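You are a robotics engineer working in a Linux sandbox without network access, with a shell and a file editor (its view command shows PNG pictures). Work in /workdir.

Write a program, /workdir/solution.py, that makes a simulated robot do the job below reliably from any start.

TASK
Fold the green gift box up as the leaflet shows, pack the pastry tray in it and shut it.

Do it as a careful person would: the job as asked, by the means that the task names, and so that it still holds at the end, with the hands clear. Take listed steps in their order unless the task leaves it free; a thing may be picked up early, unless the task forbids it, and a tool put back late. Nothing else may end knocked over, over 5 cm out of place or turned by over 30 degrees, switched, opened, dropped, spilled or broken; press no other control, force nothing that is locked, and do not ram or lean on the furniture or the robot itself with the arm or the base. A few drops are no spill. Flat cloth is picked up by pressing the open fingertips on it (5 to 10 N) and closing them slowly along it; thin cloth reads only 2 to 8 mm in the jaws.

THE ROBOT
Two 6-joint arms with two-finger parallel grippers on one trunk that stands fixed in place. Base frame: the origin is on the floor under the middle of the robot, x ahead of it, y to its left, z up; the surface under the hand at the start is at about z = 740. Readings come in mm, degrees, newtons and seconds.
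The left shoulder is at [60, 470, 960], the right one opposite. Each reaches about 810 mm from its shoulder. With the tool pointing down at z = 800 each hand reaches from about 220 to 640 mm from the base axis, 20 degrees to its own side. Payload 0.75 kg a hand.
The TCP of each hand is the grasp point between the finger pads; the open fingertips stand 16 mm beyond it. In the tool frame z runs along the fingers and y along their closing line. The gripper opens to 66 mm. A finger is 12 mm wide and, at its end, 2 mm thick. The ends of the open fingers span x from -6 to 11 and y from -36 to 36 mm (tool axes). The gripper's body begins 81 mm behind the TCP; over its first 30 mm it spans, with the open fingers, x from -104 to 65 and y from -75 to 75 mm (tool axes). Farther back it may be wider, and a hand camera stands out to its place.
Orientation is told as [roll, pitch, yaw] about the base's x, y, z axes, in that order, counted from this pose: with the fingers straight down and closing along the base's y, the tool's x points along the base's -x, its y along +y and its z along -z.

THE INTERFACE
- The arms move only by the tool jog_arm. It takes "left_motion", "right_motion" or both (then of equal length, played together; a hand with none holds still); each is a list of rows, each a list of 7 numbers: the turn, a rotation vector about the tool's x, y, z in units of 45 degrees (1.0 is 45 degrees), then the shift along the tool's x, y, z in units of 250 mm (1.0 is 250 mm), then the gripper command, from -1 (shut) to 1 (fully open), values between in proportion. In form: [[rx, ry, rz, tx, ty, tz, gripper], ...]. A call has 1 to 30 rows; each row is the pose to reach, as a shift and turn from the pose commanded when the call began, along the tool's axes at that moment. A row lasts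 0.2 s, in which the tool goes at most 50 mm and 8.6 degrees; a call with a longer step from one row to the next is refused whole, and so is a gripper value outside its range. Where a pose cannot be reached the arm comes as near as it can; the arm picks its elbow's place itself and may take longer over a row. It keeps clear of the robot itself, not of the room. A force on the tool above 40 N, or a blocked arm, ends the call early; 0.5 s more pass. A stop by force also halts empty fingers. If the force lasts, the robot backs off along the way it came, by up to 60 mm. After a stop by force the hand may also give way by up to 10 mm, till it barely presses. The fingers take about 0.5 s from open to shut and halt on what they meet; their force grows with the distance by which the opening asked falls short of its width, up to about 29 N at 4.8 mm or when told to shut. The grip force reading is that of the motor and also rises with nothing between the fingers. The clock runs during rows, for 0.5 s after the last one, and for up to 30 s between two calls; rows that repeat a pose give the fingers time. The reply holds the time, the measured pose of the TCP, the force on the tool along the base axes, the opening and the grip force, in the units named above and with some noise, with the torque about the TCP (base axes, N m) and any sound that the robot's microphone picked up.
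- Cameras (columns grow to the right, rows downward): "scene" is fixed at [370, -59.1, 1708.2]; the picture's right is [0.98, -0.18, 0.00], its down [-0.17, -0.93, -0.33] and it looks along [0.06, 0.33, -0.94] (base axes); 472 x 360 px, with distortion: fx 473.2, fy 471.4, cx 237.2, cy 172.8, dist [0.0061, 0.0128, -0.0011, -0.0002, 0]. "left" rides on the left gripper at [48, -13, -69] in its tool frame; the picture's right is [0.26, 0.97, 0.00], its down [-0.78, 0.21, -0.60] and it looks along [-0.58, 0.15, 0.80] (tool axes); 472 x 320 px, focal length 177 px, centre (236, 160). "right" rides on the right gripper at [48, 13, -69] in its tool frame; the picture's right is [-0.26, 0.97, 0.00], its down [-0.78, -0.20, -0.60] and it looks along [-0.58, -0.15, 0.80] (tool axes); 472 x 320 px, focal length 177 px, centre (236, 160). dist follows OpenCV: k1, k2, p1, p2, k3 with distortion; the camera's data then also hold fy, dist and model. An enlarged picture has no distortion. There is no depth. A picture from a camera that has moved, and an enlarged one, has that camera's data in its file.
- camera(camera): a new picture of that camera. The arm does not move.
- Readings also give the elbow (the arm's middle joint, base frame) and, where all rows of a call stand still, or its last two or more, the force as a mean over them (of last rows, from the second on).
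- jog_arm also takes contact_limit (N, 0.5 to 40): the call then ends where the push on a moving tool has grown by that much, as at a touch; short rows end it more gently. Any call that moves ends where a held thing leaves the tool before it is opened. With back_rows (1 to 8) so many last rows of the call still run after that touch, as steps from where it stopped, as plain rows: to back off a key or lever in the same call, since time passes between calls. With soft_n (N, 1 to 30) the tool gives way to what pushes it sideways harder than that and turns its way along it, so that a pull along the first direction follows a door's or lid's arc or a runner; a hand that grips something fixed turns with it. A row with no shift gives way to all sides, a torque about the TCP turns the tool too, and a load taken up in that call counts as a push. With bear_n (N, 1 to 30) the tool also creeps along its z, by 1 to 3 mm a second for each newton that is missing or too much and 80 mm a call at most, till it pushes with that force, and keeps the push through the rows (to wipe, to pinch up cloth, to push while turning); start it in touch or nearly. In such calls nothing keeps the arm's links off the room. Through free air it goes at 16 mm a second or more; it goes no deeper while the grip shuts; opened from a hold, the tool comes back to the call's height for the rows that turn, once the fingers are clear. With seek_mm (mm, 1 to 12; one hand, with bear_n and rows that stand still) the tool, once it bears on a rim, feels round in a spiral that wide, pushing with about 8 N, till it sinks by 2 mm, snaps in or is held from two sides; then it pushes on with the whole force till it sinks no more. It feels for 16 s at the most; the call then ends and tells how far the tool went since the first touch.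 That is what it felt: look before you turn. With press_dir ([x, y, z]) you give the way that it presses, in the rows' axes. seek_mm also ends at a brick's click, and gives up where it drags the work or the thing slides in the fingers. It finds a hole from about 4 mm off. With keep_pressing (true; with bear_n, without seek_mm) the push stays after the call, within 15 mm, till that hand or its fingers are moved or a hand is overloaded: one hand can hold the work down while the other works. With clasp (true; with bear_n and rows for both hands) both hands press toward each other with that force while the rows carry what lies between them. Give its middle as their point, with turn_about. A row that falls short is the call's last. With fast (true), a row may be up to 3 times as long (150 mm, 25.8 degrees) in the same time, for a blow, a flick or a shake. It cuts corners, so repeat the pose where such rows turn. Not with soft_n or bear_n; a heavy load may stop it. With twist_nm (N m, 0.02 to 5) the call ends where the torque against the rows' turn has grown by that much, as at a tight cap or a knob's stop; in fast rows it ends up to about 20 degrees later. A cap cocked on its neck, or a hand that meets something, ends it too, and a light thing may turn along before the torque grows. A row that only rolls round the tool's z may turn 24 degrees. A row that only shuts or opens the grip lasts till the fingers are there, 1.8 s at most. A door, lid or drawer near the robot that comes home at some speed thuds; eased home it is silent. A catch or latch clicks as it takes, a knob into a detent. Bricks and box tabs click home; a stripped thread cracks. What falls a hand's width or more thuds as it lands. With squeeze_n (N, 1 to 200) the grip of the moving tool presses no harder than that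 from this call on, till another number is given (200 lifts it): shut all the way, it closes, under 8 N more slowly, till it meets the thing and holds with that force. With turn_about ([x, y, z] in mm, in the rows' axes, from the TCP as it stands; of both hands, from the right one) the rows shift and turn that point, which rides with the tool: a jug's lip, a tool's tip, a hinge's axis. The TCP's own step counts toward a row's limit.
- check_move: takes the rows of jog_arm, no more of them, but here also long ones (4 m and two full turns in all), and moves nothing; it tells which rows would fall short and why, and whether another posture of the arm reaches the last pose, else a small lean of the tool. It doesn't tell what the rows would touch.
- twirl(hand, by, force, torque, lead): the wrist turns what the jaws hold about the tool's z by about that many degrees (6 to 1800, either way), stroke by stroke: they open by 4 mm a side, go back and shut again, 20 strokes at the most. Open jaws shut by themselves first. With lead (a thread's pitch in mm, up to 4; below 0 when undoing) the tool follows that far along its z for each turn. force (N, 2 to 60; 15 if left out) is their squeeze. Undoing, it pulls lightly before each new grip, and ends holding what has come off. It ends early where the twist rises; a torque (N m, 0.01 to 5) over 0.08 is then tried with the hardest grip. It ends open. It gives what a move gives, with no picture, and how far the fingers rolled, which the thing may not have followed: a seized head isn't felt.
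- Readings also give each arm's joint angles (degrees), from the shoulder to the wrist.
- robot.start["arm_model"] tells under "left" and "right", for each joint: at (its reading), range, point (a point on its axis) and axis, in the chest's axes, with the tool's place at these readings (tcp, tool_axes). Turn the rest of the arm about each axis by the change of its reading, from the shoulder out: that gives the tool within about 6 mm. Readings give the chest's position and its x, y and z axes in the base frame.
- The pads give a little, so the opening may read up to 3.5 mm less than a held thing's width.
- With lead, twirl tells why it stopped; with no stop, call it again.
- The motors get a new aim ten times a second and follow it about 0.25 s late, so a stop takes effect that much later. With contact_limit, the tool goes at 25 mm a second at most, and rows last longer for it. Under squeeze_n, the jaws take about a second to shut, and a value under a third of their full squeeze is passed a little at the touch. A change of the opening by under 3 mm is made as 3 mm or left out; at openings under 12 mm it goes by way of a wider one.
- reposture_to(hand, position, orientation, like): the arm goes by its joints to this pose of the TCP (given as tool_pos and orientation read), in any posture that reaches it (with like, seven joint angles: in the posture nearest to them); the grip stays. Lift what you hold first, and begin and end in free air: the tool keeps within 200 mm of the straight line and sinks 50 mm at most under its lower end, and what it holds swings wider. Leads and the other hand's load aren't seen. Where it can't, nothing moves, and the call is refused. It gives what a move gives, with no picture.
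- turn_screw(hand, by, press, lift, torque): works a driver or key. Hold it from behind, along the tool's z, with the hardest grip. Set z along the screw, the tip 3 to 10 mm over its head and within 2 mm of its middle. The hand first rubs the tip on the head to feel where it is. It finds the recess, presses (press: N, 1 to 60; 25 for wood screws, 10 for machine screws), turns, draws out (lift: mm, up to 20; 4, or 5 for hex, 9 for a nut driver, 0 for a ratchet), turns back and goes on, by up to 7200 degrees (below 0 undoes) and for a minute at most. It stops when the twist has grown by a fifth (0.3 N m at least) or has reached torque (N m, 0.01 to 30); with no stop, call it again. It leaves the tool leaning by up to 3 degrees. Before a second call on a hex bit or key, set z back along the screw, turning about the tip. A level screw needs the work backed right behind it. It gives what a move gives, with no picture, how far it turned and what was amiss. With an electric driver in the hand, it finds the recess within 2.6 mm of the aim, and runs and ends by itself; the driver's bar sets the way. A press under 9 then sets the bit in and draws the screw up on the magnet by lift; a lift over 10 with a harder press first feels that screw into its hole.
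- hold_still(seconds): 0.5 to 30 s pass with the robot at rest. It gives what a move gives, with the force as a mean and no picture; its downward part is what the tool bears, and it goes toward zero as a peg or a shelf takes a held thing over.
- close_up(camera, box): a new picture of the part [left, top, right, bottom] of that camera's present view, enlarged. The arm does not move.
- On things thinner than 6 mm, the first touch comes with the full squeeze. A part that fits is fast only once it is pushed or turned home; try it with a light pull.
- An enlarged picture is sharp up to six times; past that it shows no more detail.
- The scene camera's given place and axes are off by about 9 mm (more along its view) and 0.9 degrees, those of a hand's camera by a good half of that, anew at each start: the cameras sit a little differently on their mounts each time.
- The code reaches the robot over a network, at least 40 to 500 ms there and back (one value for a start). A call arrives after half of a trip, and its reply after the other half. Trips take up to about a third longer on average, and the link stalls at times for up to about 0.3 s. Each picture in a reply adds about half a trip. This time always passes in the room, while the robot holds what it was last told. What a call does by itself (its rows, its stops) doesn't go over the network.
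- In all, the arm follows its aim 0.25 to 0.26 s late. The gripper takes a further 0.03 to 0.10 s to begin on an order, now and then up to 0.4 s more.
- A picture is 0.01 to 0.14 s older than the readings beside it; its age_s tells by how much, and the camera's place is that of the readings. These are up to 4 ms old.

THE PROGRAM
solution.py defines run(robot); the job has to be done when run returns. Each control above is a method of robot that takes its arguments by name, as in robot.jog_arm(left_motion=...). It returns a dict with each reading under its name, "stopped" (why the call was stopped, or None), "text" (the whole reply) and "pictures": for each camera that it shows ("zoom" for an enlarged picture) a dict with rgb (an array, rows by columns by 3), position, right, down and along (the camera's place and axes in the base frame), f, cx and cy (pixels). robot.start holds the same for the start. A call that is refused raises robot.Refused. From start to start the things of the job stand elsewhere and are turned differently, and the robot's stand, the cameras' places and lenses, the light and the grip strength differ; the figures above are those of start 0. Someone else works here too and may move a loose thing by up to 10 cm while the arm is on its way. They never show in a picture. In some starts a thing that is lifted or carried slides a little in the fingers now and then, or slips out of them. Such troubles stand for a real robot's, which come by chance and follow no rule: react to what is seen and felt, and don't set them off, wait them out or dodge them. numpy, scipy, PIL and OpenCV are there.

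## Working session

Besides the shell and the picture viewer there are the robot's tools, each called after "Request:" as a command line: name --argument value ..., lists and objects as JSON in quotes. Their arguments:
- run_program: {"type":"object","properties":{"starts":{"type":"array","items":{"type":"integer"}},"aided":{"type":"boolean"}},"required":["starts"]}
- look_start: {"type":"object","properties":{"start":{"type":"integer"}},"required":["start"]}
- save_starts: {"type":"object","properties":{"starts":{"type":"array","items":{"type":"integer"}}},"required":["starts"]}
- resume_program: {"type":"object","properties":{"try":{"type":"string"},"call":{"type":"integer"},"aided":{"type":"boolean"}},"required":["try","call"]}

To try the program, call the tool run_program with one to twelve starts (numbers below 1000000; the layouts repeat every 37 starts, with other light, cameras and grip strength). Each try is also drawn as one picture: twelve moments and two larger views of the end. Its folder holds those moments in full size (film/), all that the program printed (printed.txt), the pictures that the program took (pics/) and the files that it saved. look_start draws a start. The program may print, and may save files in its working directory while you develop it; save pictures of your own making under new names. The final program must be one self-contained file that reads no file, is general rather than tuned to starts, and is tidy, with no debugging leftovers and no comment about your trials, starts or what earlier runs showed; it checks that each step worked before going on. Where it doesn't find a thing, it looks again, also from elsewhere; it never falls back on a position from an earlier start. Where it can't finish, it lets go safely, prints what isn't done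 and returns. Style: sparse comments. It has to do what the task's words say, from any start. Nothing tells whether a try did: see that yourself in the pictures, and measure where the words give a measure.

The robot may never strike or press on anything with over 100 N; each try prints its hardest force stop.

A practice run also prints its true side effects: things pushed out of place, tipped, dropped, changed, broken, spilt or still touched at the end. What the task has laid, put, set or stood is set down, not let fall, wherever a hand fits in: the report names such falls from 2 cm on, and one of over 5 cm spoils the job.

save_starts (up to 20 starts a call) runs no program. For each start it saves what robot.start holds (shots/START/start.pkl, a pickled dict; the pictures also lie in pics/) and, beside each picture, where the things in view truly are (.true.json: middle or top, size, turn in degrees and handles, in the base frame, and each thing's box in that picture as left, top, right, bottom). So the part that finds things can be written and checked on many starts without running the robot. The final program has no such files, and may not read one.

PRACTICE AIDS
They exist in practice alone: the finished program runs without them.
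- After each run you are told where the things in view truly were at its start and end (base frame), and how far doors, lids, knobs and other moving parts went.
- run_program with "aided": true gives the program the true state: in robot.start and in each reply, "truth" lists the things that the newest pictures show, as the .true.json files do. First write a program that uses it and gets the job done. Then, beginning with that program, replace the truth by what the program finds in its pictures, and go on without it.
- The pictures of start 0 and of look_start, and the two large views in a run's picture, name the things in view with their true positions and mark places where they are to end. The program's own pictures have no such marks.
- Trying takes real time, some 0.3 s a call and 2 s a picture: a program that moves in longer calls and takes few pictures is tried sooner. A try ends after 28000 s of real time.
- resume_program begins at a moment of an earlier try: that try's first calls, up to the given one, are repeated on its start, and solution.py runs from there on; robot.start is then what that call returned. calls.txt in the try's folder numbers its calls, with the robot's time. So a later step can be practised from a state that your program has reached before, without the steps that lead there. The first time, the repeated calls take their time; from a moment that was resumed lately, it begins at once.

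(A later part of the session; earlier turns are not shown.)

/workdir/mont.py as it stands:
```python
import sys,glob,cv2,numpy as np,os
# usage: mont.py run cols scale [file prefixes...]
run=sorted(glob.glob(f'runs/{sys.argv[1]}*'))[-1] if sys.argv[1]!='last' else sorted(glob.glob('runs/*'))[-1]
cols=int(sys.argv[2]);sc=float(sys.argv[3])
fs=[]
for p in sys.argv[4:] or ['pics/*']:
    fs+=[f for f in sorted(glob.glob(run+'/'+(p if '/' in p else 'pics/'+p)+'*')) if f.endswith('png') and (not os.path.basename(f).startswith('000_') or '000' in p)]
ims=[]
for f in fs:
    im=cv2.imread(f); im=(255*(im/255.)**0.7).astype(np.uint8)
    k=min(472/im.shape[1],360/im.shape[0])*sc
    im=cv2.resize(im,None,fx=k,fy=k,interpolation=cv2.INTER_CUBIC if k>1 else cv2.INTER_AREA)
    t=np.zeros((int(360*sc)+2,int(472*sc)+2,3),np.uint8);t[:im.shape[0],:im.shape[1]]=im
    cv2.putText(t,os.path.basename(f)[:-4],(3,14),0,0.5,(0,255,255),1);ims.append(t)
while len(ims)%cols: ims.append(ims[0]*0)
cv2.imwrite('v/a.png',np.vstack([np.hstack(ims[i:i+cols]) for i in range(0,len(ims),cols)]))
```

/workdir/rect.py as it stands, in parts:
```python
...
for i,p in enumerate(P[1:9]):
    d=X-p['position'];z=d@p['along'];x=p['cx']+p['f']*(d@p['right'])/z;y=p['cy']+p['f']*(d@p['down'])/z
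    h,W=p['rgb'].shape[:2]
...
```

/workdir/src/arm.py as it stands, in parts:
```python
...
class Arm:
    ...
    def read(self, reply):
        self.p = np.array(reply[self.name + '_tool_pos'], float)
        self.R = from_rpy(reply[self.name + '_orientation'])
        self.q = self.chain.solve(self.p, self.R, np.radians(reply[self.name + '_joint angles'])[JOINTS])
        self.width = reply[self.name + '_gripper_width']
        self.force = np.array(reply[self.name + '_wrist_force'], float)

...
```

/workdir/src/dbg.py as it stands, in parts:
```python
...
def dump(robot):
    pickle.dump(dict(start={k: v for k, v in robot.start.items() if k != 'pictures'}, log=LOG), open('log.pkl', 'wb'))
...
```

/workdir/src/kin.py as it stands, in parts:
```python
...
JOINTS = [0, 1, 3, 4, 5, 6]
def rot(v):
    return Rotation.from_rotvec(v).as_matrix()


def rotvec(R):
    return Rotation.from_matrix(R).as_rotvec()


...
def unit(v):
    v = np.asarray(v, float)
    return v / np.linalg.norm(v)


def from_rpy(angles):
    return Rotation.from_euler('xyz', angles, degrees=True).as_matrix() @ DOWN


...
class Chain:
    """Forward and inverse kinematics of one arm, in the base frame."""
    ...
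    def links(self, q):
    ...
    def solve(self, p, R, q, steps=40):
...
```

View /workdir/v/a.png

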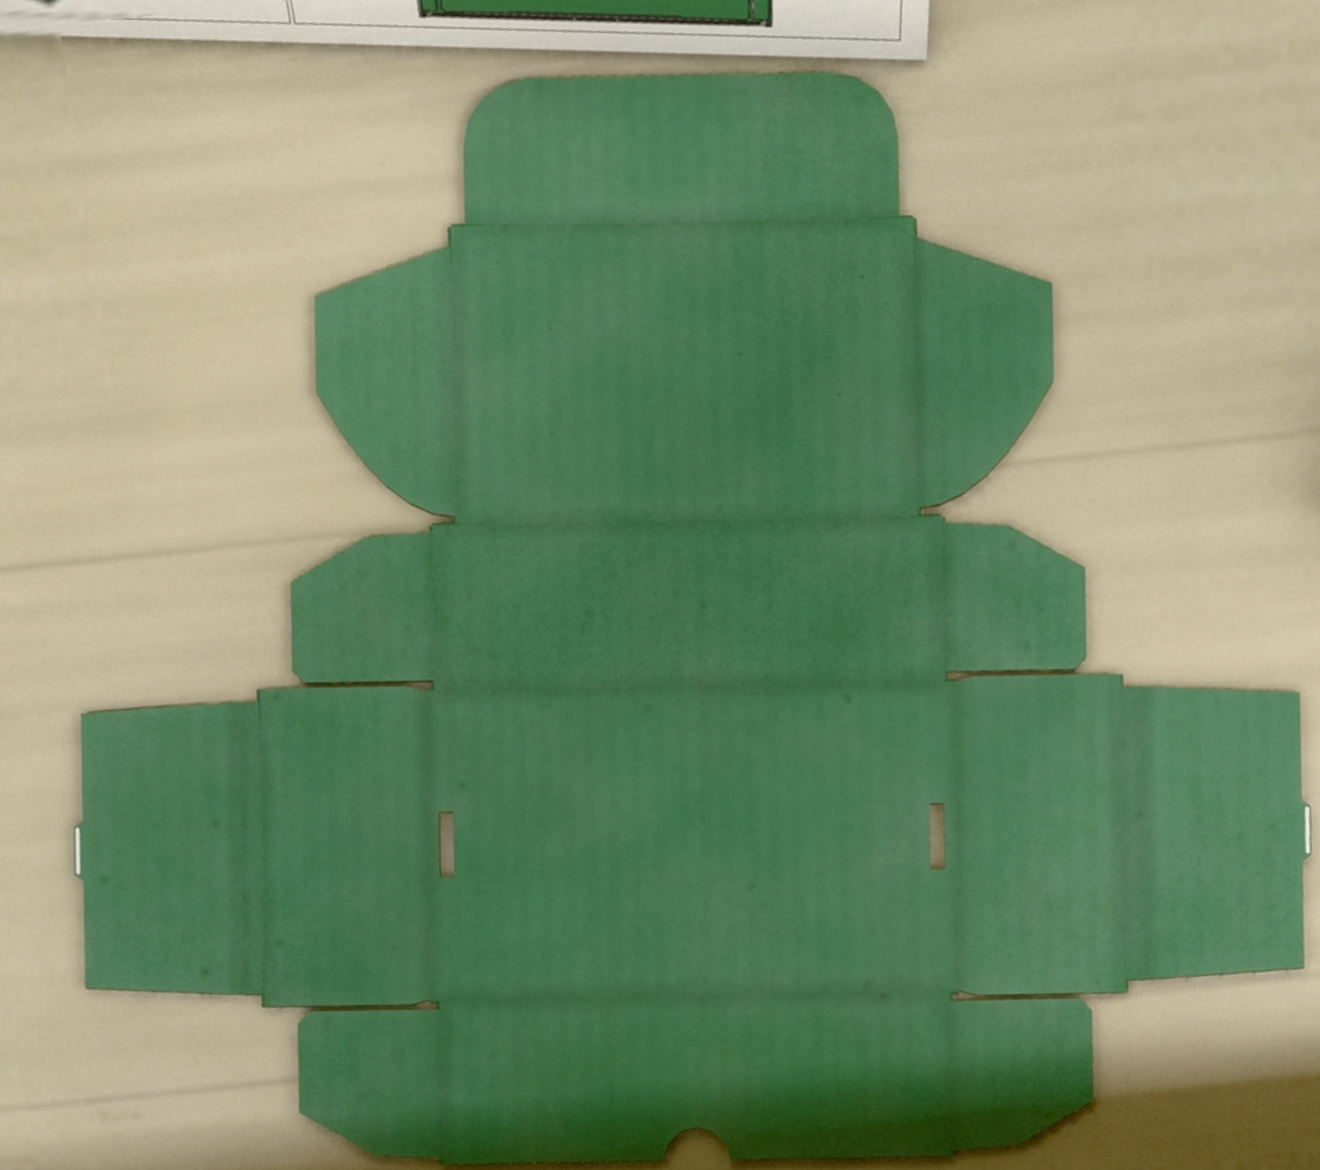

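```bash
cd /workdir && cat > outl.py <<'E'
import numpy as np,cv2
im=np.load('v/rect.npy').astype(np.float32)
g=(im[...,1]-im[...,2])/(im[...,1]+im[...,2]+8)
a=np.radians(0.94);c=np.array([692,840.]);V=np.array([-np.cos(a),np.sin(a)]);U=np.array([-np.sin(a),-np.cos(a)])
m=(cv2.GaussianBlur(g,(0,0),0.8)>0.13).astype(np.uint8)
cs,_=cv2.findContours(m,cv2.RETR_CCOMP,cv2.CHAIN_APPROX_NONE)
cs=sorted(cs,key=cv2.contourArea)[::-1]
for k in cs[:5]:
    p=cv2.approxPolyDP(k,1.6,True)[:,0]-c
    q=np.c_[p@U,p@V]/3
    if cv2.contourArea(k)>300: print(len(q),' '.join('(%.1f,%.1f)'%tuple(x) for x in q))
E
python3 outl.py; python3 mont.py 013 4 0.75 '*left' 
```

```text
135 (253.4,-58.5) (254.9,-50.9) (254.8,47.2) (253.0,58.5) (248.1,65.9) (240.5,70.7) (233.2,72.2) (207.2,72.3) (205.3,77.6) (199.6,78.1) (197.7,81.4) (183.0,122.3) (151.4,122.5) (141.6,117.0) (128.1,107.6) (119.7,99.7) (113.2,90.8) (110.7,85.2) (110.0,78.9) (108.3,77.9) (107.0,79.3) (106.7,84.6) (103.8,87.0) (102.4,107.3) (89.2,130.6) (87.8,131.9) (59.2,132.0) (54.4,127.5) (54.0,120.5) (55.0,118.4) (54.2,116.1) (54.9,113.8) (54.2,111.5) (54.2,94.8) (54.8,90.8) (54.4,86.5) (52.7,85.8) (51.5,88.5) (53.3,96.8) (52.4,143.5) (49.0,144.2) (48.1,146.9) (45.3,202.0) (44.7,202.6) (9.7,202.9) (8.0,204.6) (5.7,203.6) (-7.3,203.8) (-8.6,204.5) (-10.3,202.9) (-45.4,202.4) (-48.6,145.5) (-49.6,144.2) (-52.6,143.9) (-53.6,107.6) (-53.4,96.2) (-51.9,90.2) (-52.6,86.9) (-54.3,85.9) (-55.2,87.3) (-54.5,112.2) (-55.2,128.3) (-59.2,132.0) (-87.8,132.1) (-102.9,107.4) (-104.3,86.7) (-106.3,85.4) (-106.5,12.1) (-101.2,9.7) (-97.2,5.9) (-95.7,1.2) (-97.4,-6.1) (-101.2,-9.7) (-106.2,-11.6) (-106.4,-84.3) (-104.4,-86.3) (-102.8,-107.0) (-89.8,-130.2) (-88.2,-131.9) (-58.8,-131.7) (-55.1,-127.8) (-55.1,-86.4) (-54.1,-85.5) (-52.4,-86.5) (-51.8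,-90.5) (-52.9,-94.1) (-53.4,-107.1) (-52.5,-131.5) (-53.0,-140.1) (-52.7,-143.5) (-49.4,-144.2) (-48.4,-146.9) (-46.4,-188.6) (-45.0,-202.6) (-10.3,-202.9) (-8.7,-204.6) (-2.0,-203.7) (7.3,-203.8) (8.6,-204.5) (10.3,-202.9) (36.0,-203.0) (45.0,-202.8) (45.7,-202.1) (48.6,-144.8) (52.7,-143.5) (53.1,-94.6) (51.9,-90.5) (51.9,-87.5) (52.9,-85.5) (54.6,-85.9) (55.2,-86.9) (54.9,-127.6) (59.5,-132.0) (88.9,-131.5) (102.9,-107.0) (104.3,-86.4) (107.3,-83.4) (107.1,-78.8) (107.7,-77.8) (109.7,-78.5) (110.6,-84.2) (113.5,-90.5) (119.7,-99.0) (131.2,-109.5) (148.4,-120.8) (152.0,-122.5) (182.3,-122.7) (184.0,-121.7) (198.0,-81.3) (200.1,-78.0) (205.8,-77.4) (207.5,-72.1) (230.8,-72.1) (240.9,-70.6) (247.3,-66.7)
10 (281.4,86.1) (278.1,85.4) (277.0,79.8) (277.5,66.5) (273.8,-13.2) (272.3,-24.1) (273.2,-28.5) (272.5,-30.1) (273.9,-30.5) (279.5,-30.3)
8 (11.0,-79.9) (11.0,-83.2) (10.0,-84.2) (-10.0,-84.2) (-11.0,-83.5) (-11.0,-79.8) (-10.0,-78.8) (10.0,-78.8)
8 (11.4,82.8) (10.6,79.8) (9.0,79.2) (-10.4,79.5) (-11.3,81.2) (-11.3,83.2) (-9.6,84.5) (10.1,84.5)
```

View /workdir/v/a.png

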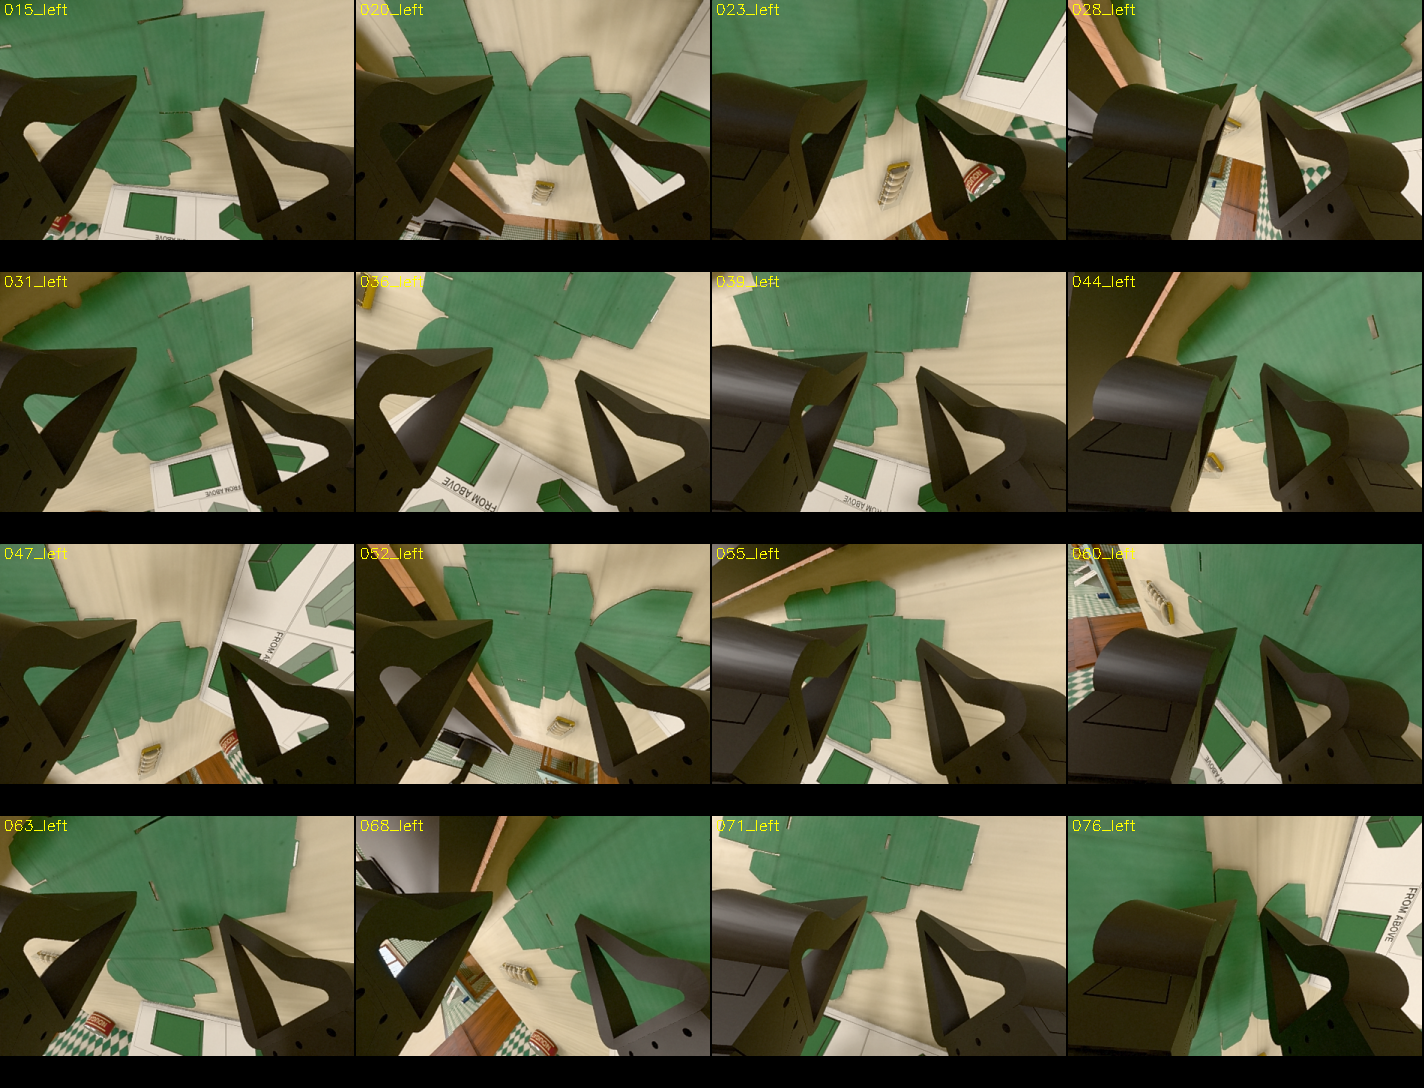

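```bash
cd /workdir && cat > src/model.py <<'E'
CARD = 2.6
SIDES = {'left': 1, 'right': -1}


def mirrored(half):
    return half + [(u, -v) for u, v in half[::-1]]


def make_panels():
    """name: (parent, point on the crease, crease axis, outline), flat; u points to the lid, v to the left."""
    notch = [(-106.4, 11.6), (-101.2, 9.7), (-97.2, 5.9), (-95.7, 1)]
    tuck = [(206.2, 72.2), (232, 72.2), (240.7, 70.7), (247.7, 66.3), (253.2, 58.5), (254.9, 49)]
    ear = [(55, 85), (55, 128), (59, 132), (88.5, 132), (102.7, 107), (104, 85)]
    wing = [(109.8, 77), (110.7, 85), (113.3, 90.7), (119.7, 99.4), (129.6, 108.5), (141.6, 117),
            (151.7, 122.5), (183, 122.5), (199.5, 77)]
    panels = {
        'base': (None, (0, 0), (0, 1), mirrored([(-51.5, 88.2), (51.5, 88.2)])),
        'front': ('base', (-51.5, 0), (0, 1), mirrored([(-51.5, 85), (-106.4, 85)] + notch)),
        'back': ('base', (51.5, 0), (0, -1), mirrored([(51.5, 85), (106.5, 85)])),
        'lid': ('back', (106.5, 0), (0, -1), mirrored([(106.5, 77.4), (206.2, 77.4)])),
        'tuck': ('lid', (206.2, 0), (0, -1), mirrored(tuck))}
    for side, s in SIDES.items():
        strip = lambda u0, v0, u1, v1: [(-u0, v0), (-u1, v1), (u1, v1), (u0, v0)]
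        for name, parent, at, outline in [
                ('front ear', 'front', 85, [(-u, v) for u, v in ear]), ('back ear', 'back', 85, ear),
                ('wing', 'lid', 77, wing), ('outer', 'base', 88.2, strip(52.9, 88.2, 52.7, 143.3)),
                ('top', side + ' outer', 143.3, strip(48.8, 143.3, 48.4, 150.1)),
                ('inner', side + ' top', 150.1, strip(48.4, 150.1, 45.4, 202.8))]:
            panels[f'{side} {name}'] = (parent, (0, s * at), (s, 0), [(u, s * v) for u, v in outline])
    return {name: (parent, np.array([*at, 0.0]), np.array([*axis, 0.0]), np.array([[*p, 0.0] for p in outline]))
            for name, (parent, at, axis, outline) in panels.items()}


PANELS = make_panels()


class Box:
    """The box's place on the table and its crease angles in degrees."""

    def __init__(self, x, y, yaw, table):
        self.state = {'x': x, 'y': y, 'z': table + CARD / 2, 'yaw': yaw, 'pitch': 0.0, 'roll': 0.0}
        self.state.update({name: 0.0 for name in PANELS if name != 'base' and not name.endswith('inner')})

    def frames(self, state=None):
        s = state or self.state
        R = Rotation.from_euler('xyz', [s['roll'], s['pitch'], s['yaw']], degrees=True).as_matrix()
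        frames = {'base': (R, np.array([s['x'], s['y'], s['z']]))}
        for name, (parent, at, axis, _) in PANELS.items():
            if parent:
                R, t = frames[parent]
                c, n = np.cos(a := np.radians(s[name.replace('inner', 'top')])), np.sin(a)
                step = c * np.eye(3) + n * np.cross(np.eye(3), axis) + (1 - c) * np.outer(axis, axis)
                frames[name] = R @ step, t + R @ (at - step @ at)
        return frames
E
cat > src/see.py <<'E'
class View:
    """A picture and its pinhole camera."""

    def __init__(self, picture):
        self.rgb = np.asarray(picture['rgb'], np.float32)
        self.p = np.array(picture['position'], float)
        self.R = Rotation.from_matrix(np.array([picture[k] for k in ('right', 'down', 'along')]).T).as_matrix()
        self.f = np.array([picture['f'], picture.get('fy', picture['f'])])
        self.c = np.array([picture['cx'], picture['cy']])
        red, green, _ = cv2.GaussianBlur(self.rgb, (0, 0), 0.6).transpose(2, 0, 1)
        self.tint, self.light = green - red, green + red
        self.green = self.tint / (self.light + 12)
        self.size = np.array(self.tint.shape[::-1])

    def project(self, points, pose=None):
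        p, R = pose or (self.p, self.R)
        local = (np.asarray(points) - p) @ R
        return self.c + self.f * local[..., :2] / np.maximum(local[..., 2:], 5)

    def on_plane(self, pixels, z):
        rays = (np.asarray(pixels, float) - self.c) / self.f @ self.R.T[:2] + self.R[:, 2]
        return self.p + rays * (z - self.p[2]) / rays[..., 2:]

    def sample(self, image, pixels):
        pixels = np.asarray(pixels, np.float32) - PIXEL
        return cv2.remap(image, pixels[..., 0], pixels[..., 1], cv2.INTER_LINEAR, borderMode=cv2.BORDER_REPLICATE)

    def holds(self, pixels, margin=3):
        return ((pixels > margin) & (pixels < self.size - margin)).all(-1)

    def edges(self, pixels, normals, reach):
        """How far along each normal the green card gives way to the lighter table, and where it does at all."""
        steps = np.arange(-reach - 4, reach + 4.1, 0.5)
        line = pixels[:, None] + steps[:, None] * normals[:, None]
        green, tint, light = (self.sample(image, line) for image in (self.green, self.tint, self.light))
        inner, outer = slice(0, -12), slice(12, None)
        drop = tint[:, 4:-8] - tint[:, 8:-4]
        fine = (green[:, inner] > 0.12) & (green[:, outer] < 0.06) & (light[:, outer] > 1.1 * light[:, inner])
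        fine &= self.holds(line[:, inner], 1) & self.holds(line[:, outer], 1)
        score = np.where(fine, drop, 0) / (1 + (steps[6:-6] / reach) ** 2)
        best = score.argmax(1)
        rows = np.arange(len(pixels))[:, None]
        window = tint[rows, best[:, None] + np.arange(13)]
        share = np.clip((window - window[:, -1:]) / np.maximum(window[:, :1] - window[:, -1:], 1), 0, 1)
        return steps[best] + 0.5 * (share.sum(1) - 0.5), score.max(1) > 0


PIXEL = 0.5


def make_samples(spacing=4):
    samples = []
    for index, (_, _, _, outline) in enumerate(PANELS.values()):
        for a, b in zip(outline, np.roll(outline, -1, 0)):
            count = max(1, round(np.linalg.norm(b - a) / spacing))
            samples += [(index, *(a + (b - a) * (k + 0.5) / count), *unit(b - a)) for k in range(count)]
    samples = np.array(samples)
    return samples[:, 0].astype(int), samples[:, 1:4], samples[:, 4:]


OWNER, RIM, RUN = make_samples()


def rim_points(frames, eye):
    """The rim samples and their directions, on the face of each panel that the eye sees."""
    R, t = (np.array(part)[OWNER] for part in zip(*frames.values()))
    points = np.einsum('nij,nj->ni', R, RIM) + t
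    face = np.clip(8 * (R[:, :, 2] * (eye - points)).sum(1) / np.linalg.norm(eye - points, axis=1), -1, 1)
    return points + CARD / 2 * face[:, None] * R[:, :, 2], np.einsum('nij,nj->ni', R, RUN)


def silhouette(view, frames, pose=None):
    mask = np.zeros(view.tint.shape, np.uint8)
    eye, axes = pose or (view.p, view.R)
    for name, (R, t) in frames.items():
        corners = PANELS[name][3] @ R.T + t
        corners += CARD / 2 * R[:, 2] * np.sign(R[:, 2] @ (eye - corners[0]))
        depth = (corners - eye) @ axes[:, 2] - 8
        kept = []
        for a, b, da, db in zip(corners, np.roll(corners, -1, 0), depth, np.roll(depth, -1)):
            kept += [a] * int(da > 0) + [a + (b - a) * da / (da - db or 1)] * int(da * db < 0)
        if kept:
            cv2.fillPoly(mask, [np.round((view.project(kept, pose) - PIXEL) * 16).astype(np.int32)], 1, shift=4)
    return mask


def outline(view, frames, pose=None):
    """Indices, pixels and outward normals of the rim samples that lie on the silhouette."""
    eye, axes = pose or (view.p, view.R)
    points, runs = rim_points(frames, eye)
    pixels = view.project(points, pose)
    normals = (view.project(points + 0.1 * runs, pose) - pixels) @ [[0, 1], [-1, 0]]
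    normals /= np.linalg.norm(normals, axis=1, keepdims=True) + 1e-9
    mask = silhouette(view, frames, pose)
    near, far = (view.sample(mask, pixels[:, None] + np.array([k, 2 * k])[:, None] * normals[:, None]) for k in (1.8, -1.8))
    normals[near[:, 0] > far[:, 0]] *= -1
    keep = (near[:, 0] != far[:, 0]) & (np.minimum(near[:, 1], far[:, 1]) == 0) & view.holds(pixels)
    keep &= (points - eye) @ axes[:, 2] > 20
    return np.flatnonzero(keep), pixels[keep], normals[keep]


def fit_edges(views, scene, x, spread, reaches):
    """Fit x so that scene(x), which gives the panel frames and a pose for each view, meets the seen edges."""
    x0, x, spread = np.array(x, float), np.array(x, float), np.array(spread, float)
    for reach in reaches:
        frames, poses = scene(x)
        found = []
        for view, pose in zip(views, poses):
            index, pixels, normals = outline(view, frames, pose)
            gap, seen = view.edges(pixels, normals, reach) if len(index) else (np.zeros(0), np.zeros(0, bool))
            found.append((index[seen], (pixels + gap[:, None] * normals)[seen], normals[seen]))

        def misses(x):
            frames, poses = scene(x)
            return np.concatenate([((view.project(rim_points(frames, pose[0])[0][index], pose) - pixels) * normals).sum(1)
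                                   for view, pose, (index, pixels, normals) in zip(views, poses, found)])

        miss = misses(x)
        J = np.array([(misses(x + 0.01 * d) - miss) / 0.01 for d in np.diag(spread)]).T
        step, noise = np.zeros(len(x)), max(0.5, reach / 5)
        for scale in (3 * noise, 1.5 * noise, noise, noise):
            weight = 1 / (1 + ((miss + J @ step) / scale) ** 2) ** 2 / (3 * noise) ** 2
            info = J.T @ (weight[:, None] * J) + np.eye(len(x))
            step = -np.linalg.solve(info, J.T @ (weight * miss) + (x - x0) / spread)
        x = x + step * spread
    return x, int((np.abs(miss + J @ step) < 1.2).sum()), info / np.outer(spread, spread)
E
cat > lib.py <<'E'
import cv2,pickle,sys,numpy as np
def load(*names):
    G=sys._getframe(1).f_globals
    for n in names: exec(compile(open(f'/workdir/src/{n}.py').read(),n+'.py','exec'),G)
np.set_printoptions(precision=2,suppress=True,linewidth=200)
def sheet(ims,cols,path='v/a.png'):
    h=max(i.shape[0] for i in ims);w=max(i.shape[1] for i in ims);o=[]
    for i in ims:
        t=np.zeros((h+2,w+2,3),np.uint8);t[:i.shape[0],:i.shape[1]]=i;o.append(t)
    while len(o)%cols:o.append(o[0]*0)
    cv2.imwrite(path,np.vstack([np.hstack(o[i:i+cols]) for i in range(0,len(o),cols)]))
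def bgr(v): return (255*(np.clip(v.rgb,0,255)/255.)**0.7).astype(np.uint8)[...,::-1].copy()
E
cat > cal1.py <<'E'
from lib import *
load('kin','model','see')
import time
P=pickle.load(open('runs/013_start3/pics.pkl','rb'))
box=Box(316,35,-5,740);F=box.frames()
ims=[];res=[]
for p in P:
    if p['name'] not in SIDES: continue
    v=View(p);t=time.time()
    pose=lambda x:(v.p+x[:3],rot(np.radians(x[3:]))@v.R)
    # coarse: rotate about the camera
    best=None;rng=np.random.default_rng(0)
    for k in range(6):
        x0=np.zeros(6) if k==0 else np.r_[rng.normal(0,4,3),rng.normal(0,2.5,3)]
        x,n,info=fit_edges([v],lambda x:(F,[pose(x)]),x0,[15,15,15,5,5,5],[24,16,10,6,4,3,3])
        if best is None or n>best[1]:best=x,n,info
    x,n,info=best
    print(p['name'],p['n'],x,n,np.sqrt(np.diag(np.linalg.inv(info))),'%.1f'%(time.time()-t))
    res.append((p['name'],p['n'],v.p,v.R,*pose(x),info))
    im=bgr(v)
    for q in outline(v,F,pose(x))[1]: cv2.circle(im,tuple(int(a) for a in q),1,(0,0,255),-1)
    ims.append(cv2.resize(im,None,fx=.75,fy=.75,interpolation=cv2.INTER_AREA))
pickle.dump(res,open('v/cal1.pkl','wb'))
sheet(ims[::2],4)
E
python3 cal1.py
```

```text
left 3 [ 4.9  -2.33  9.09 -1.32  1.58  2.8 ] 184 [0.72 0.82 0.86 0.19 0.24 0.16] 0.2
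left 5 [-2.04 -0.02  7.64 -2.04  1.6   1.91] 264 [0.71 0.51 0.58 0.12 0.16 0.11] 0.2
left 7 [-5.    1.09  1.4  -1.03  1.89  2.21] 123 [2.83 2.8  2.43 0.64 0.61 0.5 ] 0.2
left 9 [ 0.71  1.85  9.08 -1.75  1.92  2.19] 143 [1.8  1.62 1.01 0.39 0.24 0.24] 0.2
left 11 [ 2.02 -3.25  7.9  -1.14  1.93  2.36] 277 [0.72 0.93 0.68 0.18 0.18 0.1 ] 0.2
left 13 [ 9.42  2.06 10.75 -2.05  1.49  1.67] 176 [1.37 1.05 0.6  0.22 0.33 0.11] 0.2
left 15 [ 7.39 -0.71 10.53 -1.91  1.49  2.33] 195 [0.93 1.09 1.44 0.29 0.25 0.11] 0.2
left 17 [ 4.96 -2.27  9.61 -1.14  2.06  2.18] 101 [1.43 1.24 0.93 0.3  0.35 0.18] 0.2
left 19 [-6.14  1.46  3.81 -1.42  1.61  2.7 ] 236 [0.92 0.75 1.17 0.23 0.22 0.09] 0.2
left 21 [ 0.29 -0.58  9.01 -1.89  1.71  2.14] 253 [0.65 0.45 0.48 0.13 0.14 0.1 ] 0.2
left 23 [ 9.17 -1.61 10.26 -1.77  1.36  2.62] 241 [0.78 0.83 1.07 0.23 0.16 0.11] 0.2
left 25 [11.32  4.88 10.07 -1.44  1.07  3.16] 106 [1.62 2.62 3.31 0.65 0.36 0.46] 0.2
left 27 [ 5.24 -1.48 10.38 -1.34  1.42  2.92] 209 [0.75 0.77 0.84 0.2  0.11 0.16] 0.2
left 29 [ 7.46  0.04 11.06 -1.48  1.87  2.45] 153 [3.53 1.97 2.57 0.61 0.51 0.53] 0.1
left 31 [10.49  2.12  9.18 -2.24  1.44  1.43] 184 [1.32 0.61 0.76 0.12 0.34 0.09] 0.2
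left 33 [-5.61  1.47  1.23 -0.86  1.51  3.03] 132 [0.6  1.   1.57 0.32 0.3  0.18] 0.2
right 36 [ 6.73 -8.23  9.14 -0.66  2.22  0.46] 272 [0.51 0.34 0.36 0.1  0.12 0.09] 0.2
right 38 [ 5.29 -3.91 12.09 -1.32  2.21  0.3 ] 203 [0.78 0.96 0.45 0.18 0.18 0.1 ] 0.2
right 40 [10.4  -8.56 11.19  0.46  1.05  1.34] 105 [2.21 2.47 1.09 0.6  0.66 0.27] 0.2
right 42 [ 8.99 -7.12 11.01 -0.5   2.25  0.86] 202 [0.74 0.7  0.52 0.17 0.16 0.1 ] 0.2
right 44 [ 8.88 -7.1   9.67 -1.19  2.2   0.62] 149 [3.18 1.53 1.64 0.41 0.47 0.38] 0.2
right 46 [ 4.47 -8.28  5.57  0.91  1.3   0.99] 264 [0.61 0.43 0.72 0.13 0.15 0.14] 0.2
right 48 [ 1.93 -7.91  9.1  -0.72  1.4   0.57] 154 [0.63 1.17 1.06 0.23 0.22 0.14] 0.2
right 50 [ 8.6  -6.94 11.88 -0.11  1.79  1.54] 199 [1.18 1.16 0.35 0.2  0.24 0.09] 0.2
right 52 [ 1.57 -6.56  9.1  -1.68  1.61 -0.01] 127 [0.95 1.85 1.52 0.41 0.35 0.3 ] 0.2
right 54 [ 5.81 -7.56 11.27 -0.73  1.71  0.91] 192 [0.66 1.19 0.41 0.21 0.14 0.12] 0.2
right 56 [ 7.64 -7.68 12.92  1.    1.72  0.78] 199 [0.53 0.42 0.67 0.16 0.13 0.1 ] 0.2
right 58 [ 3.72 -8.25 12.43  0.22  1.77  0.99] 181 [1.24 0.79 1.34 0.24 0.27 0.11] 0.2
right 60 [  6.02 -10.24   9.01  -0.51   1.98   1.  ] 141 [1.16 1.11 1.15 0.34 0.19 0.23] 0.2
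right 62 [ 5.43 -8.72 10.12 -0.5   2.1   0.69] 208 [0.64 0.51 0.7  0.17 0.14 0.12] 0.2
right 64 [ 5.49 -7.74 10.12 -0.76  2.11  0.38] 254 [1.19 0.65 1.02 0.17 0.25 0.11] 0.2
right 66 [  9.24 -10.56   8.33   1.1    1.39   1.47] 130 [0.62 0.65 0.81 0.26 0.16 0.19] 0.2
```

View /workdir/v/a.png

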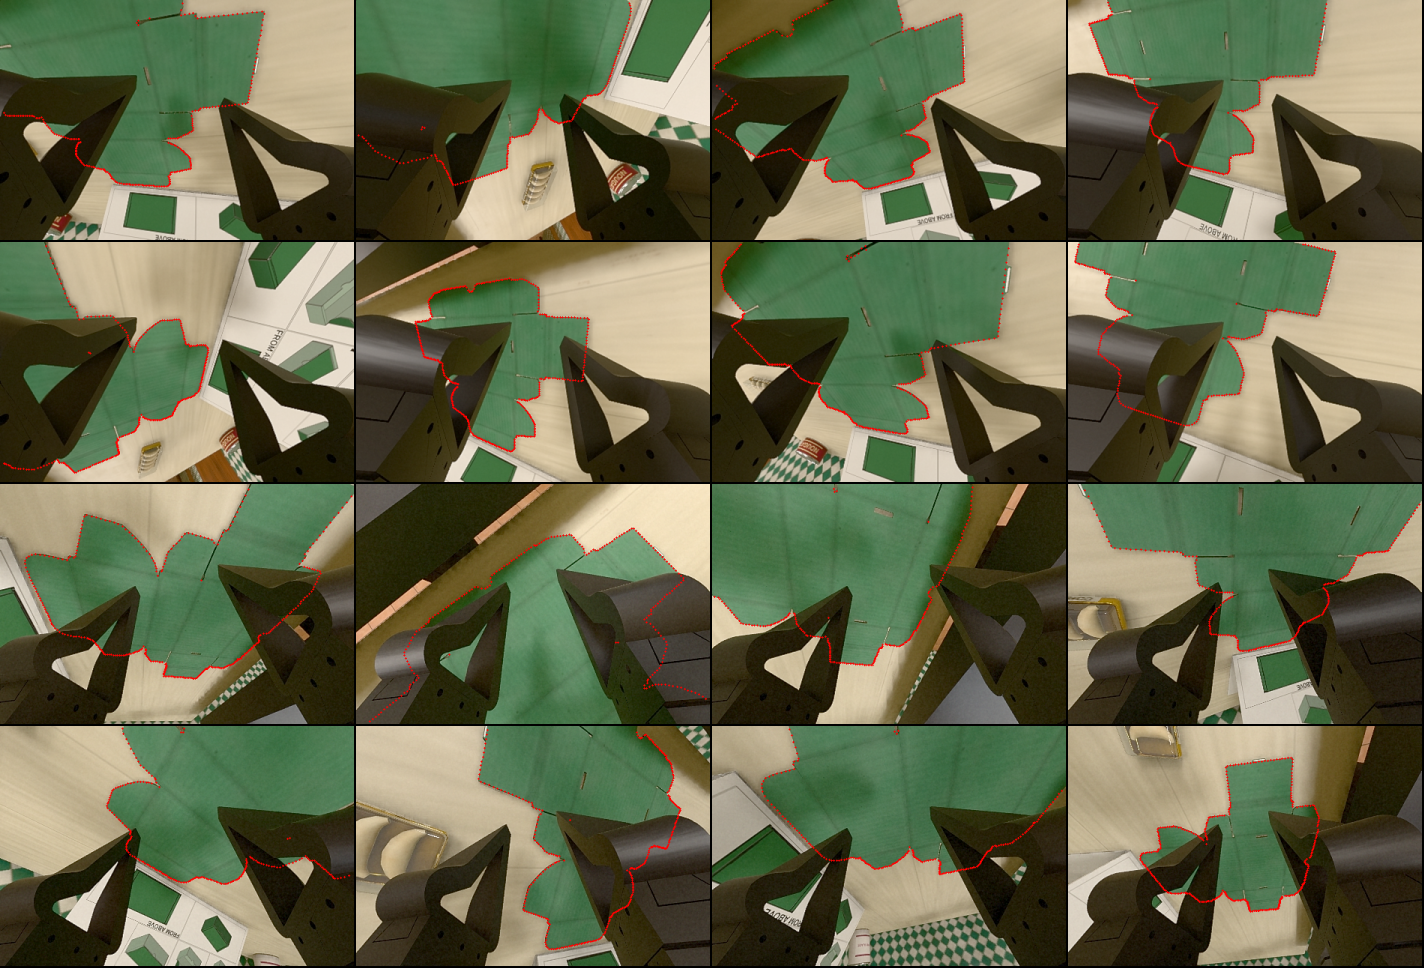

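```bash
cd /workdir && cat > cal2.py <<'E'
from lib import *
load('kin')
from scipy.optimize import least_squares
res=pickle.load(open('v/cal1.pkl','rb'));D=pickle.load(open('runs/013_start3/log.pkl','rb'))
st=D['start']
print(st['arm_model']['left'])
for name in('left','right'):
    ch=Chain(st['arm_model'][name],np.array(st['chest position']))
    rows=[]
    for nm,n,p0,R0,p1,R1,info in res:
        if nm!=name: continue
        r=D['log'][n]['r'];p=np.array(r[name+'_tool_pos']);R=from_rpy(r[name+'_orientation'])
        q=ch.solve(p,R,np.radians(r[name+'_joint angles'])[JOINTS])
        rp=D['log'][n-1]['r'];qp=np.radians(rp[name+'_joint angles'])[JOINTS]
        qc=ch.solve(*D['log'][n]['cmd'][name],q)
        rows.append((q,R.T@(p0-p),R.T@R0,p1,R1,info,np.sign(q-qp),np.degrees(qc-q)))
    print(name,'mount',np.mean([r[1] for r in rows],0),np.std([r[1] for r in rows],0));print(np.round(np.mean([r[2] for r in rows],0).T,4).tolist())
    def lev(q):
        tcp,tool,points,axes=ch.links(q)
        lever=lambda j,x:np.cross(axes[j],x-points[j])[2]/1000
        hand=tcp-100*tool[:,2]
        return np.array([0,lever(1,hand)+1.0*lever(1,points[2]),lever(2,hand),lever(3,hand)*3,lever(4,hand)*3,0])
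    groups={'off':(6,2.),'mp':(3,5.),'mr':(3,1.),'sag':(6,3.),'lash':(6,.5),'gain':(6,.02),'w':(3,3.),'pts':(18,2.),'axes':(18,.5),'cmd':(6,.5)}
    def fit(use):
        def un(x):
            o={k:np.zeros(n) for k,(n,s) in groups.items()};i=0
            for k in use:n,s=groups[k];o[k]=x[i:i+n]*s;i+=n
            return o
        P0,A0=ch.points.copy(),ch.axes.copy()
        def errs(x):
            o=un(x);E=[]
            c2=Chain(st['arm_model'][name],np.array(st['chest position']));c2.points=P0+o['pts'].reshape(6,3)
            c2.axes=np.array([rot(np.radians(a))@b for a,b in zip(o['axes'].reshape(6,3),A0)]);c2.skew=[np.cross(np.eye(3),a) for a in c2.axes]
            for q,mp,mR,p1,R1,info,sg,dc in rows:
                qq=q+np.radians(o['off']+o['sag']*lev(q)+o['lash']*sg+o['cmd']*dc)+o['gain']*(q-rows[0][0])
                p,R=c2.pose(qq);pc=p+R@(mp+o['mp'])+o['w'];Rc=R@rot(np.radians(o['mr']))@mR
                E.append(np.r_[p1-pc,np.degrees(rotvec(R1@Rc.T))])
            return np.array(E)
        W=[np.linalg.cholesky(np.linalg.inv(np.linalg.inv(r[5])+np.diag([.3,.3,.3,.07,.07,.07])**2)).T for r in rows]
        f=lambda x:np.r_[np.concatenate([w@e for w,e in zip(W,errs(x))]),x]
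        s=least_squares(f,np.zeros(sum(groups[k][0] for k in use)))
        E=errs(s.x);print(use,'chi %.0f'%(2*s.cost),'rms',E.std(0));print('   ',{k:v for k,v in un(s.x).items() if k in use and len(v)<10})
    for use in (['off','mp','mr'],['off','mp','mr','w'],['off','mp','mr','sag'],['off','mp','mr','sag','lash'],['off','mp','mr','sag','gain'],['off','mp','mr','sag','cmd'],['off','mp','mr','sag','w','pts','axes']): fit(use)
E
python3 cal2.py
```

```text
{'at': [53.04, 22.5, 0.0, 69.63, 0.11, 89.24, 52.79], 'range': [[-175.0, 175.0], [-104.0, 70.0], [0.0, 0.0], [2.0, 178.0], [-175.0, 175.0], [-105.0, 126.0], [-175.0, 175.0]], 'point': [[60.0, 470.0, -48.0], [60.0, 470.0, 0.0], [60.0, 470.0, 0.0], [162.1, 334.3, 254.4], [282.3, 174.6, 247.0], [342.4, 94.8, 243.3], [340.7, 96.6, 138.5]], 'axis': [[0.0, 0.0, -1.0], [0.799, 0.6013, 0.0], [0.0, 0.0, 0.0], [0.799, 0.6013, 0.0], [-0.6009, 0.7985, 0.0371], [0.799, 0.6013, -0.0019], [0.0159, -0.0179, 0.9997]], 'slides': [False, False, False, False, False, False, False], 'tcp': [339.3, 98.3, 43.6], 'tool_axes': [[-0.9999, 0.0034, 0.0152], [0.0037, 0.9998, 0.0179], [-0.0151, 0.0179, -0.9997]]}
left mount [ 49.3  -12.89 -68.71] [0.22 0.45 0.19]
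[[0.2566, 0.9665, -0.0008], [-0.7756, 0.2054, -0.5969], [-0.5767, 0.1537, 0.8023]]
['off', 'mp', 'mr'] chi 28 rms [0.51 0.48 0.6  0.07 0.12 0.03]
    {'off': array([-1.02, -0.08,  0.03,  2.8 ,  0.3 ,  0.01]), 'mp': array([-3.95, -1.09, -7.58]), 'mr': array([-0.08,  0.02,  0.02])}
['off', 'mp', 'mr', 'w'] chi 25 rms [0.45 0.37 0.58 0.07 0.11 0.04]
    {'off': array([-0.9 , -0.16,  0.1 ,  2.82,  0.27,  0.12]), 'mp': array([-4.  , -1.24, -7.37]), 'mr': array([-0.09,  0.03,  0.03]), 'w': array([ 1.06,  0.77, -0.15])}
['off', 'mp', 'mr', 'sag'] chi 27 rms [0.49 0.46 0.59 0.08 0.12 0.05]
    {'off': array([-1.02, -0.15, -0.03,  2.79,  0.27,  0.01]), 'mp': array([-4.01, -1.06, -7.67]), 'mr': array([-0.08,  0.03,  0.02]), 'sag': array([-0.  , -0.08, -0.36,  0.33,  0.11,  0.  ])}
['off', 'mp', 'mr', 'sag', 'lash'] chi 25 rms [0.47 0.45 0.58 0.08 0.11 0.05]
    {'off': array([-1.02, -0.08, -0.06,  2.78,  0.26,  0.03]), 'mp': array([-3.92, -1.08, -7.91]), 'mr': array([-0.09,  0.  ,  0.02]), 'sag': array([ 0.  , -0.07, -0.37,  0.68,  0.23,  0.  ]), 'lash': array([-0.01, -0.  ,  0.  , -0.02, -0.02,  0.03])}
['off', 'mp', 'mr', 'sag', 'gain'] chi 25 rms [0.52 0.39 0.59 0.08 0.11 0.04]
    {'off': array([-1.02, -0.1 , -0.08,  2.78,  0.27,  0.02]), 'mp': array([-3.96, -1.04, -7.88]), 'mr': array([-0.09,  0.01,  0.02]), 'sag': array([-0.  , -0.07, -0.46,  0.5 ,  0.33, -0.  ]), 'gain': array([-0., -0., -0., -0., -0., -0.])}
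['off', 'mp', 'mr', 'sag', 'cmd'] chi 23 rms [0.47 0.43 0.58 0.08 0.11 0.04]
    {'off': array([-1.02, -0.08, -0.08,  2.79,  0.26,  0.03]), 'mp': array([-3.93, -1.12, -7.74]), 'mr': array([-0.09,  0.02,  0.03]), 'sag': array([ 0.  ,  0.02, -0.42,  0.59,  0.28, -0.  ]), 'cmd': array([-0.06, -0.06, -0.14, -0.09, -0.09,  0.1 ])}
['off', 'mp', 'mr', 'sag', 'w', 'pts', 'axes'] chi 13 rms [0.31 0.28 0.42 0.09 0.08 0.03]
    {'off': array([-0.82, -0.08, -0.1 ,  2.67,  0.35,  0.21]), 'mp': array([-3.72, -1.13, -6.85]), 'mr': array([-0.03,  0.06,  0.01]), 'sag': array([ 0.  ,  0.1 , -0.29,  0.14, -0.16,  0.  ]), 'w': array([ 0.86,  0.93, -0.39])}
right mount [ 48.25  12.77 -69.65] [0.2  0.38 0.27]
[[-0.2548, 0.967, 0.0001], [-0.7754, -0.2042, -0.5976], [-0.5779, -0.1523, 0.8018]]
['off', 'mp', 'mr'] chi 139 rms [0.76 1.07 0.7  0.14 0.18 0.07]
    {'off': array([-1.08,  0.5 , -0.87,  1.1 ,  2.35, -1.49]), 'mp': array([ 1.71, -0.06, -9.18]), 'mr': array([ 0.02, -0.08, -0.36])}
['off', 'mp', 'mr', 'w'] chi 35 rms [0.52 0.38 0.47 0.05 0.12 0.08]
    {'off': array([-0.66,  0.18, -0.07,  1.2 ,  2.11, -1.23]), 'mp': array([ 2.6 ,  0.45, -8.81]), 'mr': array([ 0.1 , -0.23, -0.34]), 'w': array([6.07, 0.17, 1.18])}
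['off', 'mp', 'mr', 'sag'] chi 115 rms [0.72 1.1  0.62 0.17 0.15 0.07]
    {'off': array([-1.05,  1.12, -1.31,  1.01,  2.35, -1.48]), 'mp': array([  1.95,   0.07, -10.61]), 'mr': array([ 0.06, -0.16, -0.35]), 'sag': array([-0.  ,  0.48, -1.03,  1.75,  0.84,  0.  ])}
['off', 'mp', 'mr', 'sag', 'lash'] chi 97 rms [0.7  0.99 0.63 0.16 0.14 0.08]
    {'off': array([-1.06,  1.07, -1.36,  1.02,  2.22, -1.5 ]), 'mp': array([  1.8 ,   0.02, -10.6 ]), 'mr': array([ 0.05, -0.15, -0.37]), 'sag': array([-0.  ,  0.53, -1.22,  1.7 ,  0.64, -0.  ]), 'lash': array([-0.05,  0.07,  0.01, -0.05, -0.14, -0.03])}
['off', 'mp', 'mr', 'sag', 'gain'] chi 88 rms [0.63 0.9  0.76 0.16 0.14 0.09]
    {'off': array([-1.02,  0.66, -1.56,  1.04,  2.48, -1.49]), 'mp': array([  2.31,   0.  , -11.  ]), 'mr': array([ 0.07, -0.23, -0.37]), 'sag': array([ 0.  , -0.37, -1.04,  0.51, -0.75,  0.  ]), 'gain': array([-0.01,  0.  ,  0.01,  0.  ,  0.01,  0.  ])}
['off', 'mp', 'mr', 'sag', 'cmd'] chi 111 rms [0.67 1.07 0.62 0.17 0.15 0.08]
    {'off': array([-1.03,  1.1 , -1.3 ,  1.01,  2.33, -1.47]), 'mp': array([  2.02,   0.  , -10.58]), 'mr': array([ 0.05, -0.14, -0.35]), 'sag': array([ 0.  ,  0.44, -1.05,  0.59,  0.71,  0.  ]), 'cmd': array([-0.01,  0.03,  0.03,  0.51,  0.03, -0.03])}
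['off', 'mp', 'mr', 'sag', 'w', 'pts', 'axes'] chi 18 rms [0.43 0.37 0.24 0.07 0.1  0.06]
    {'off': array([-0.63, -0.46, -0.23,  1.16,  2.15, -1.23]), 'mp': array([ 2.3 ,  0.26, -8.39]), 'mr': array([ 0.07, -0.16, -0.3 ]), 'sag': array([-0.  , -0.41, -0.59, -0.31, -0.01, -0.  ]), 'w': array([ 4.66,  0.68, -0.08])}
```

```bash
cd /workdir
cat > f1.py <<'E'
from lib import *
ims=[]
for s in (3,5,8):
  for n in('left','right'):
    im=cv2.imread(f'shots/{s}/pics/000_{n}.png')[70:250,90:380]
    im=(255*(im/255.)**0.5).astype(np.uint8)
    ims.append(cv2.resize(im,None,fx=2.4,fy=2.4,interpolation=cv2.INTER_CUBIC))
sheet(ims,2)
E
python3 f1.py
```

```text
(no output)
```

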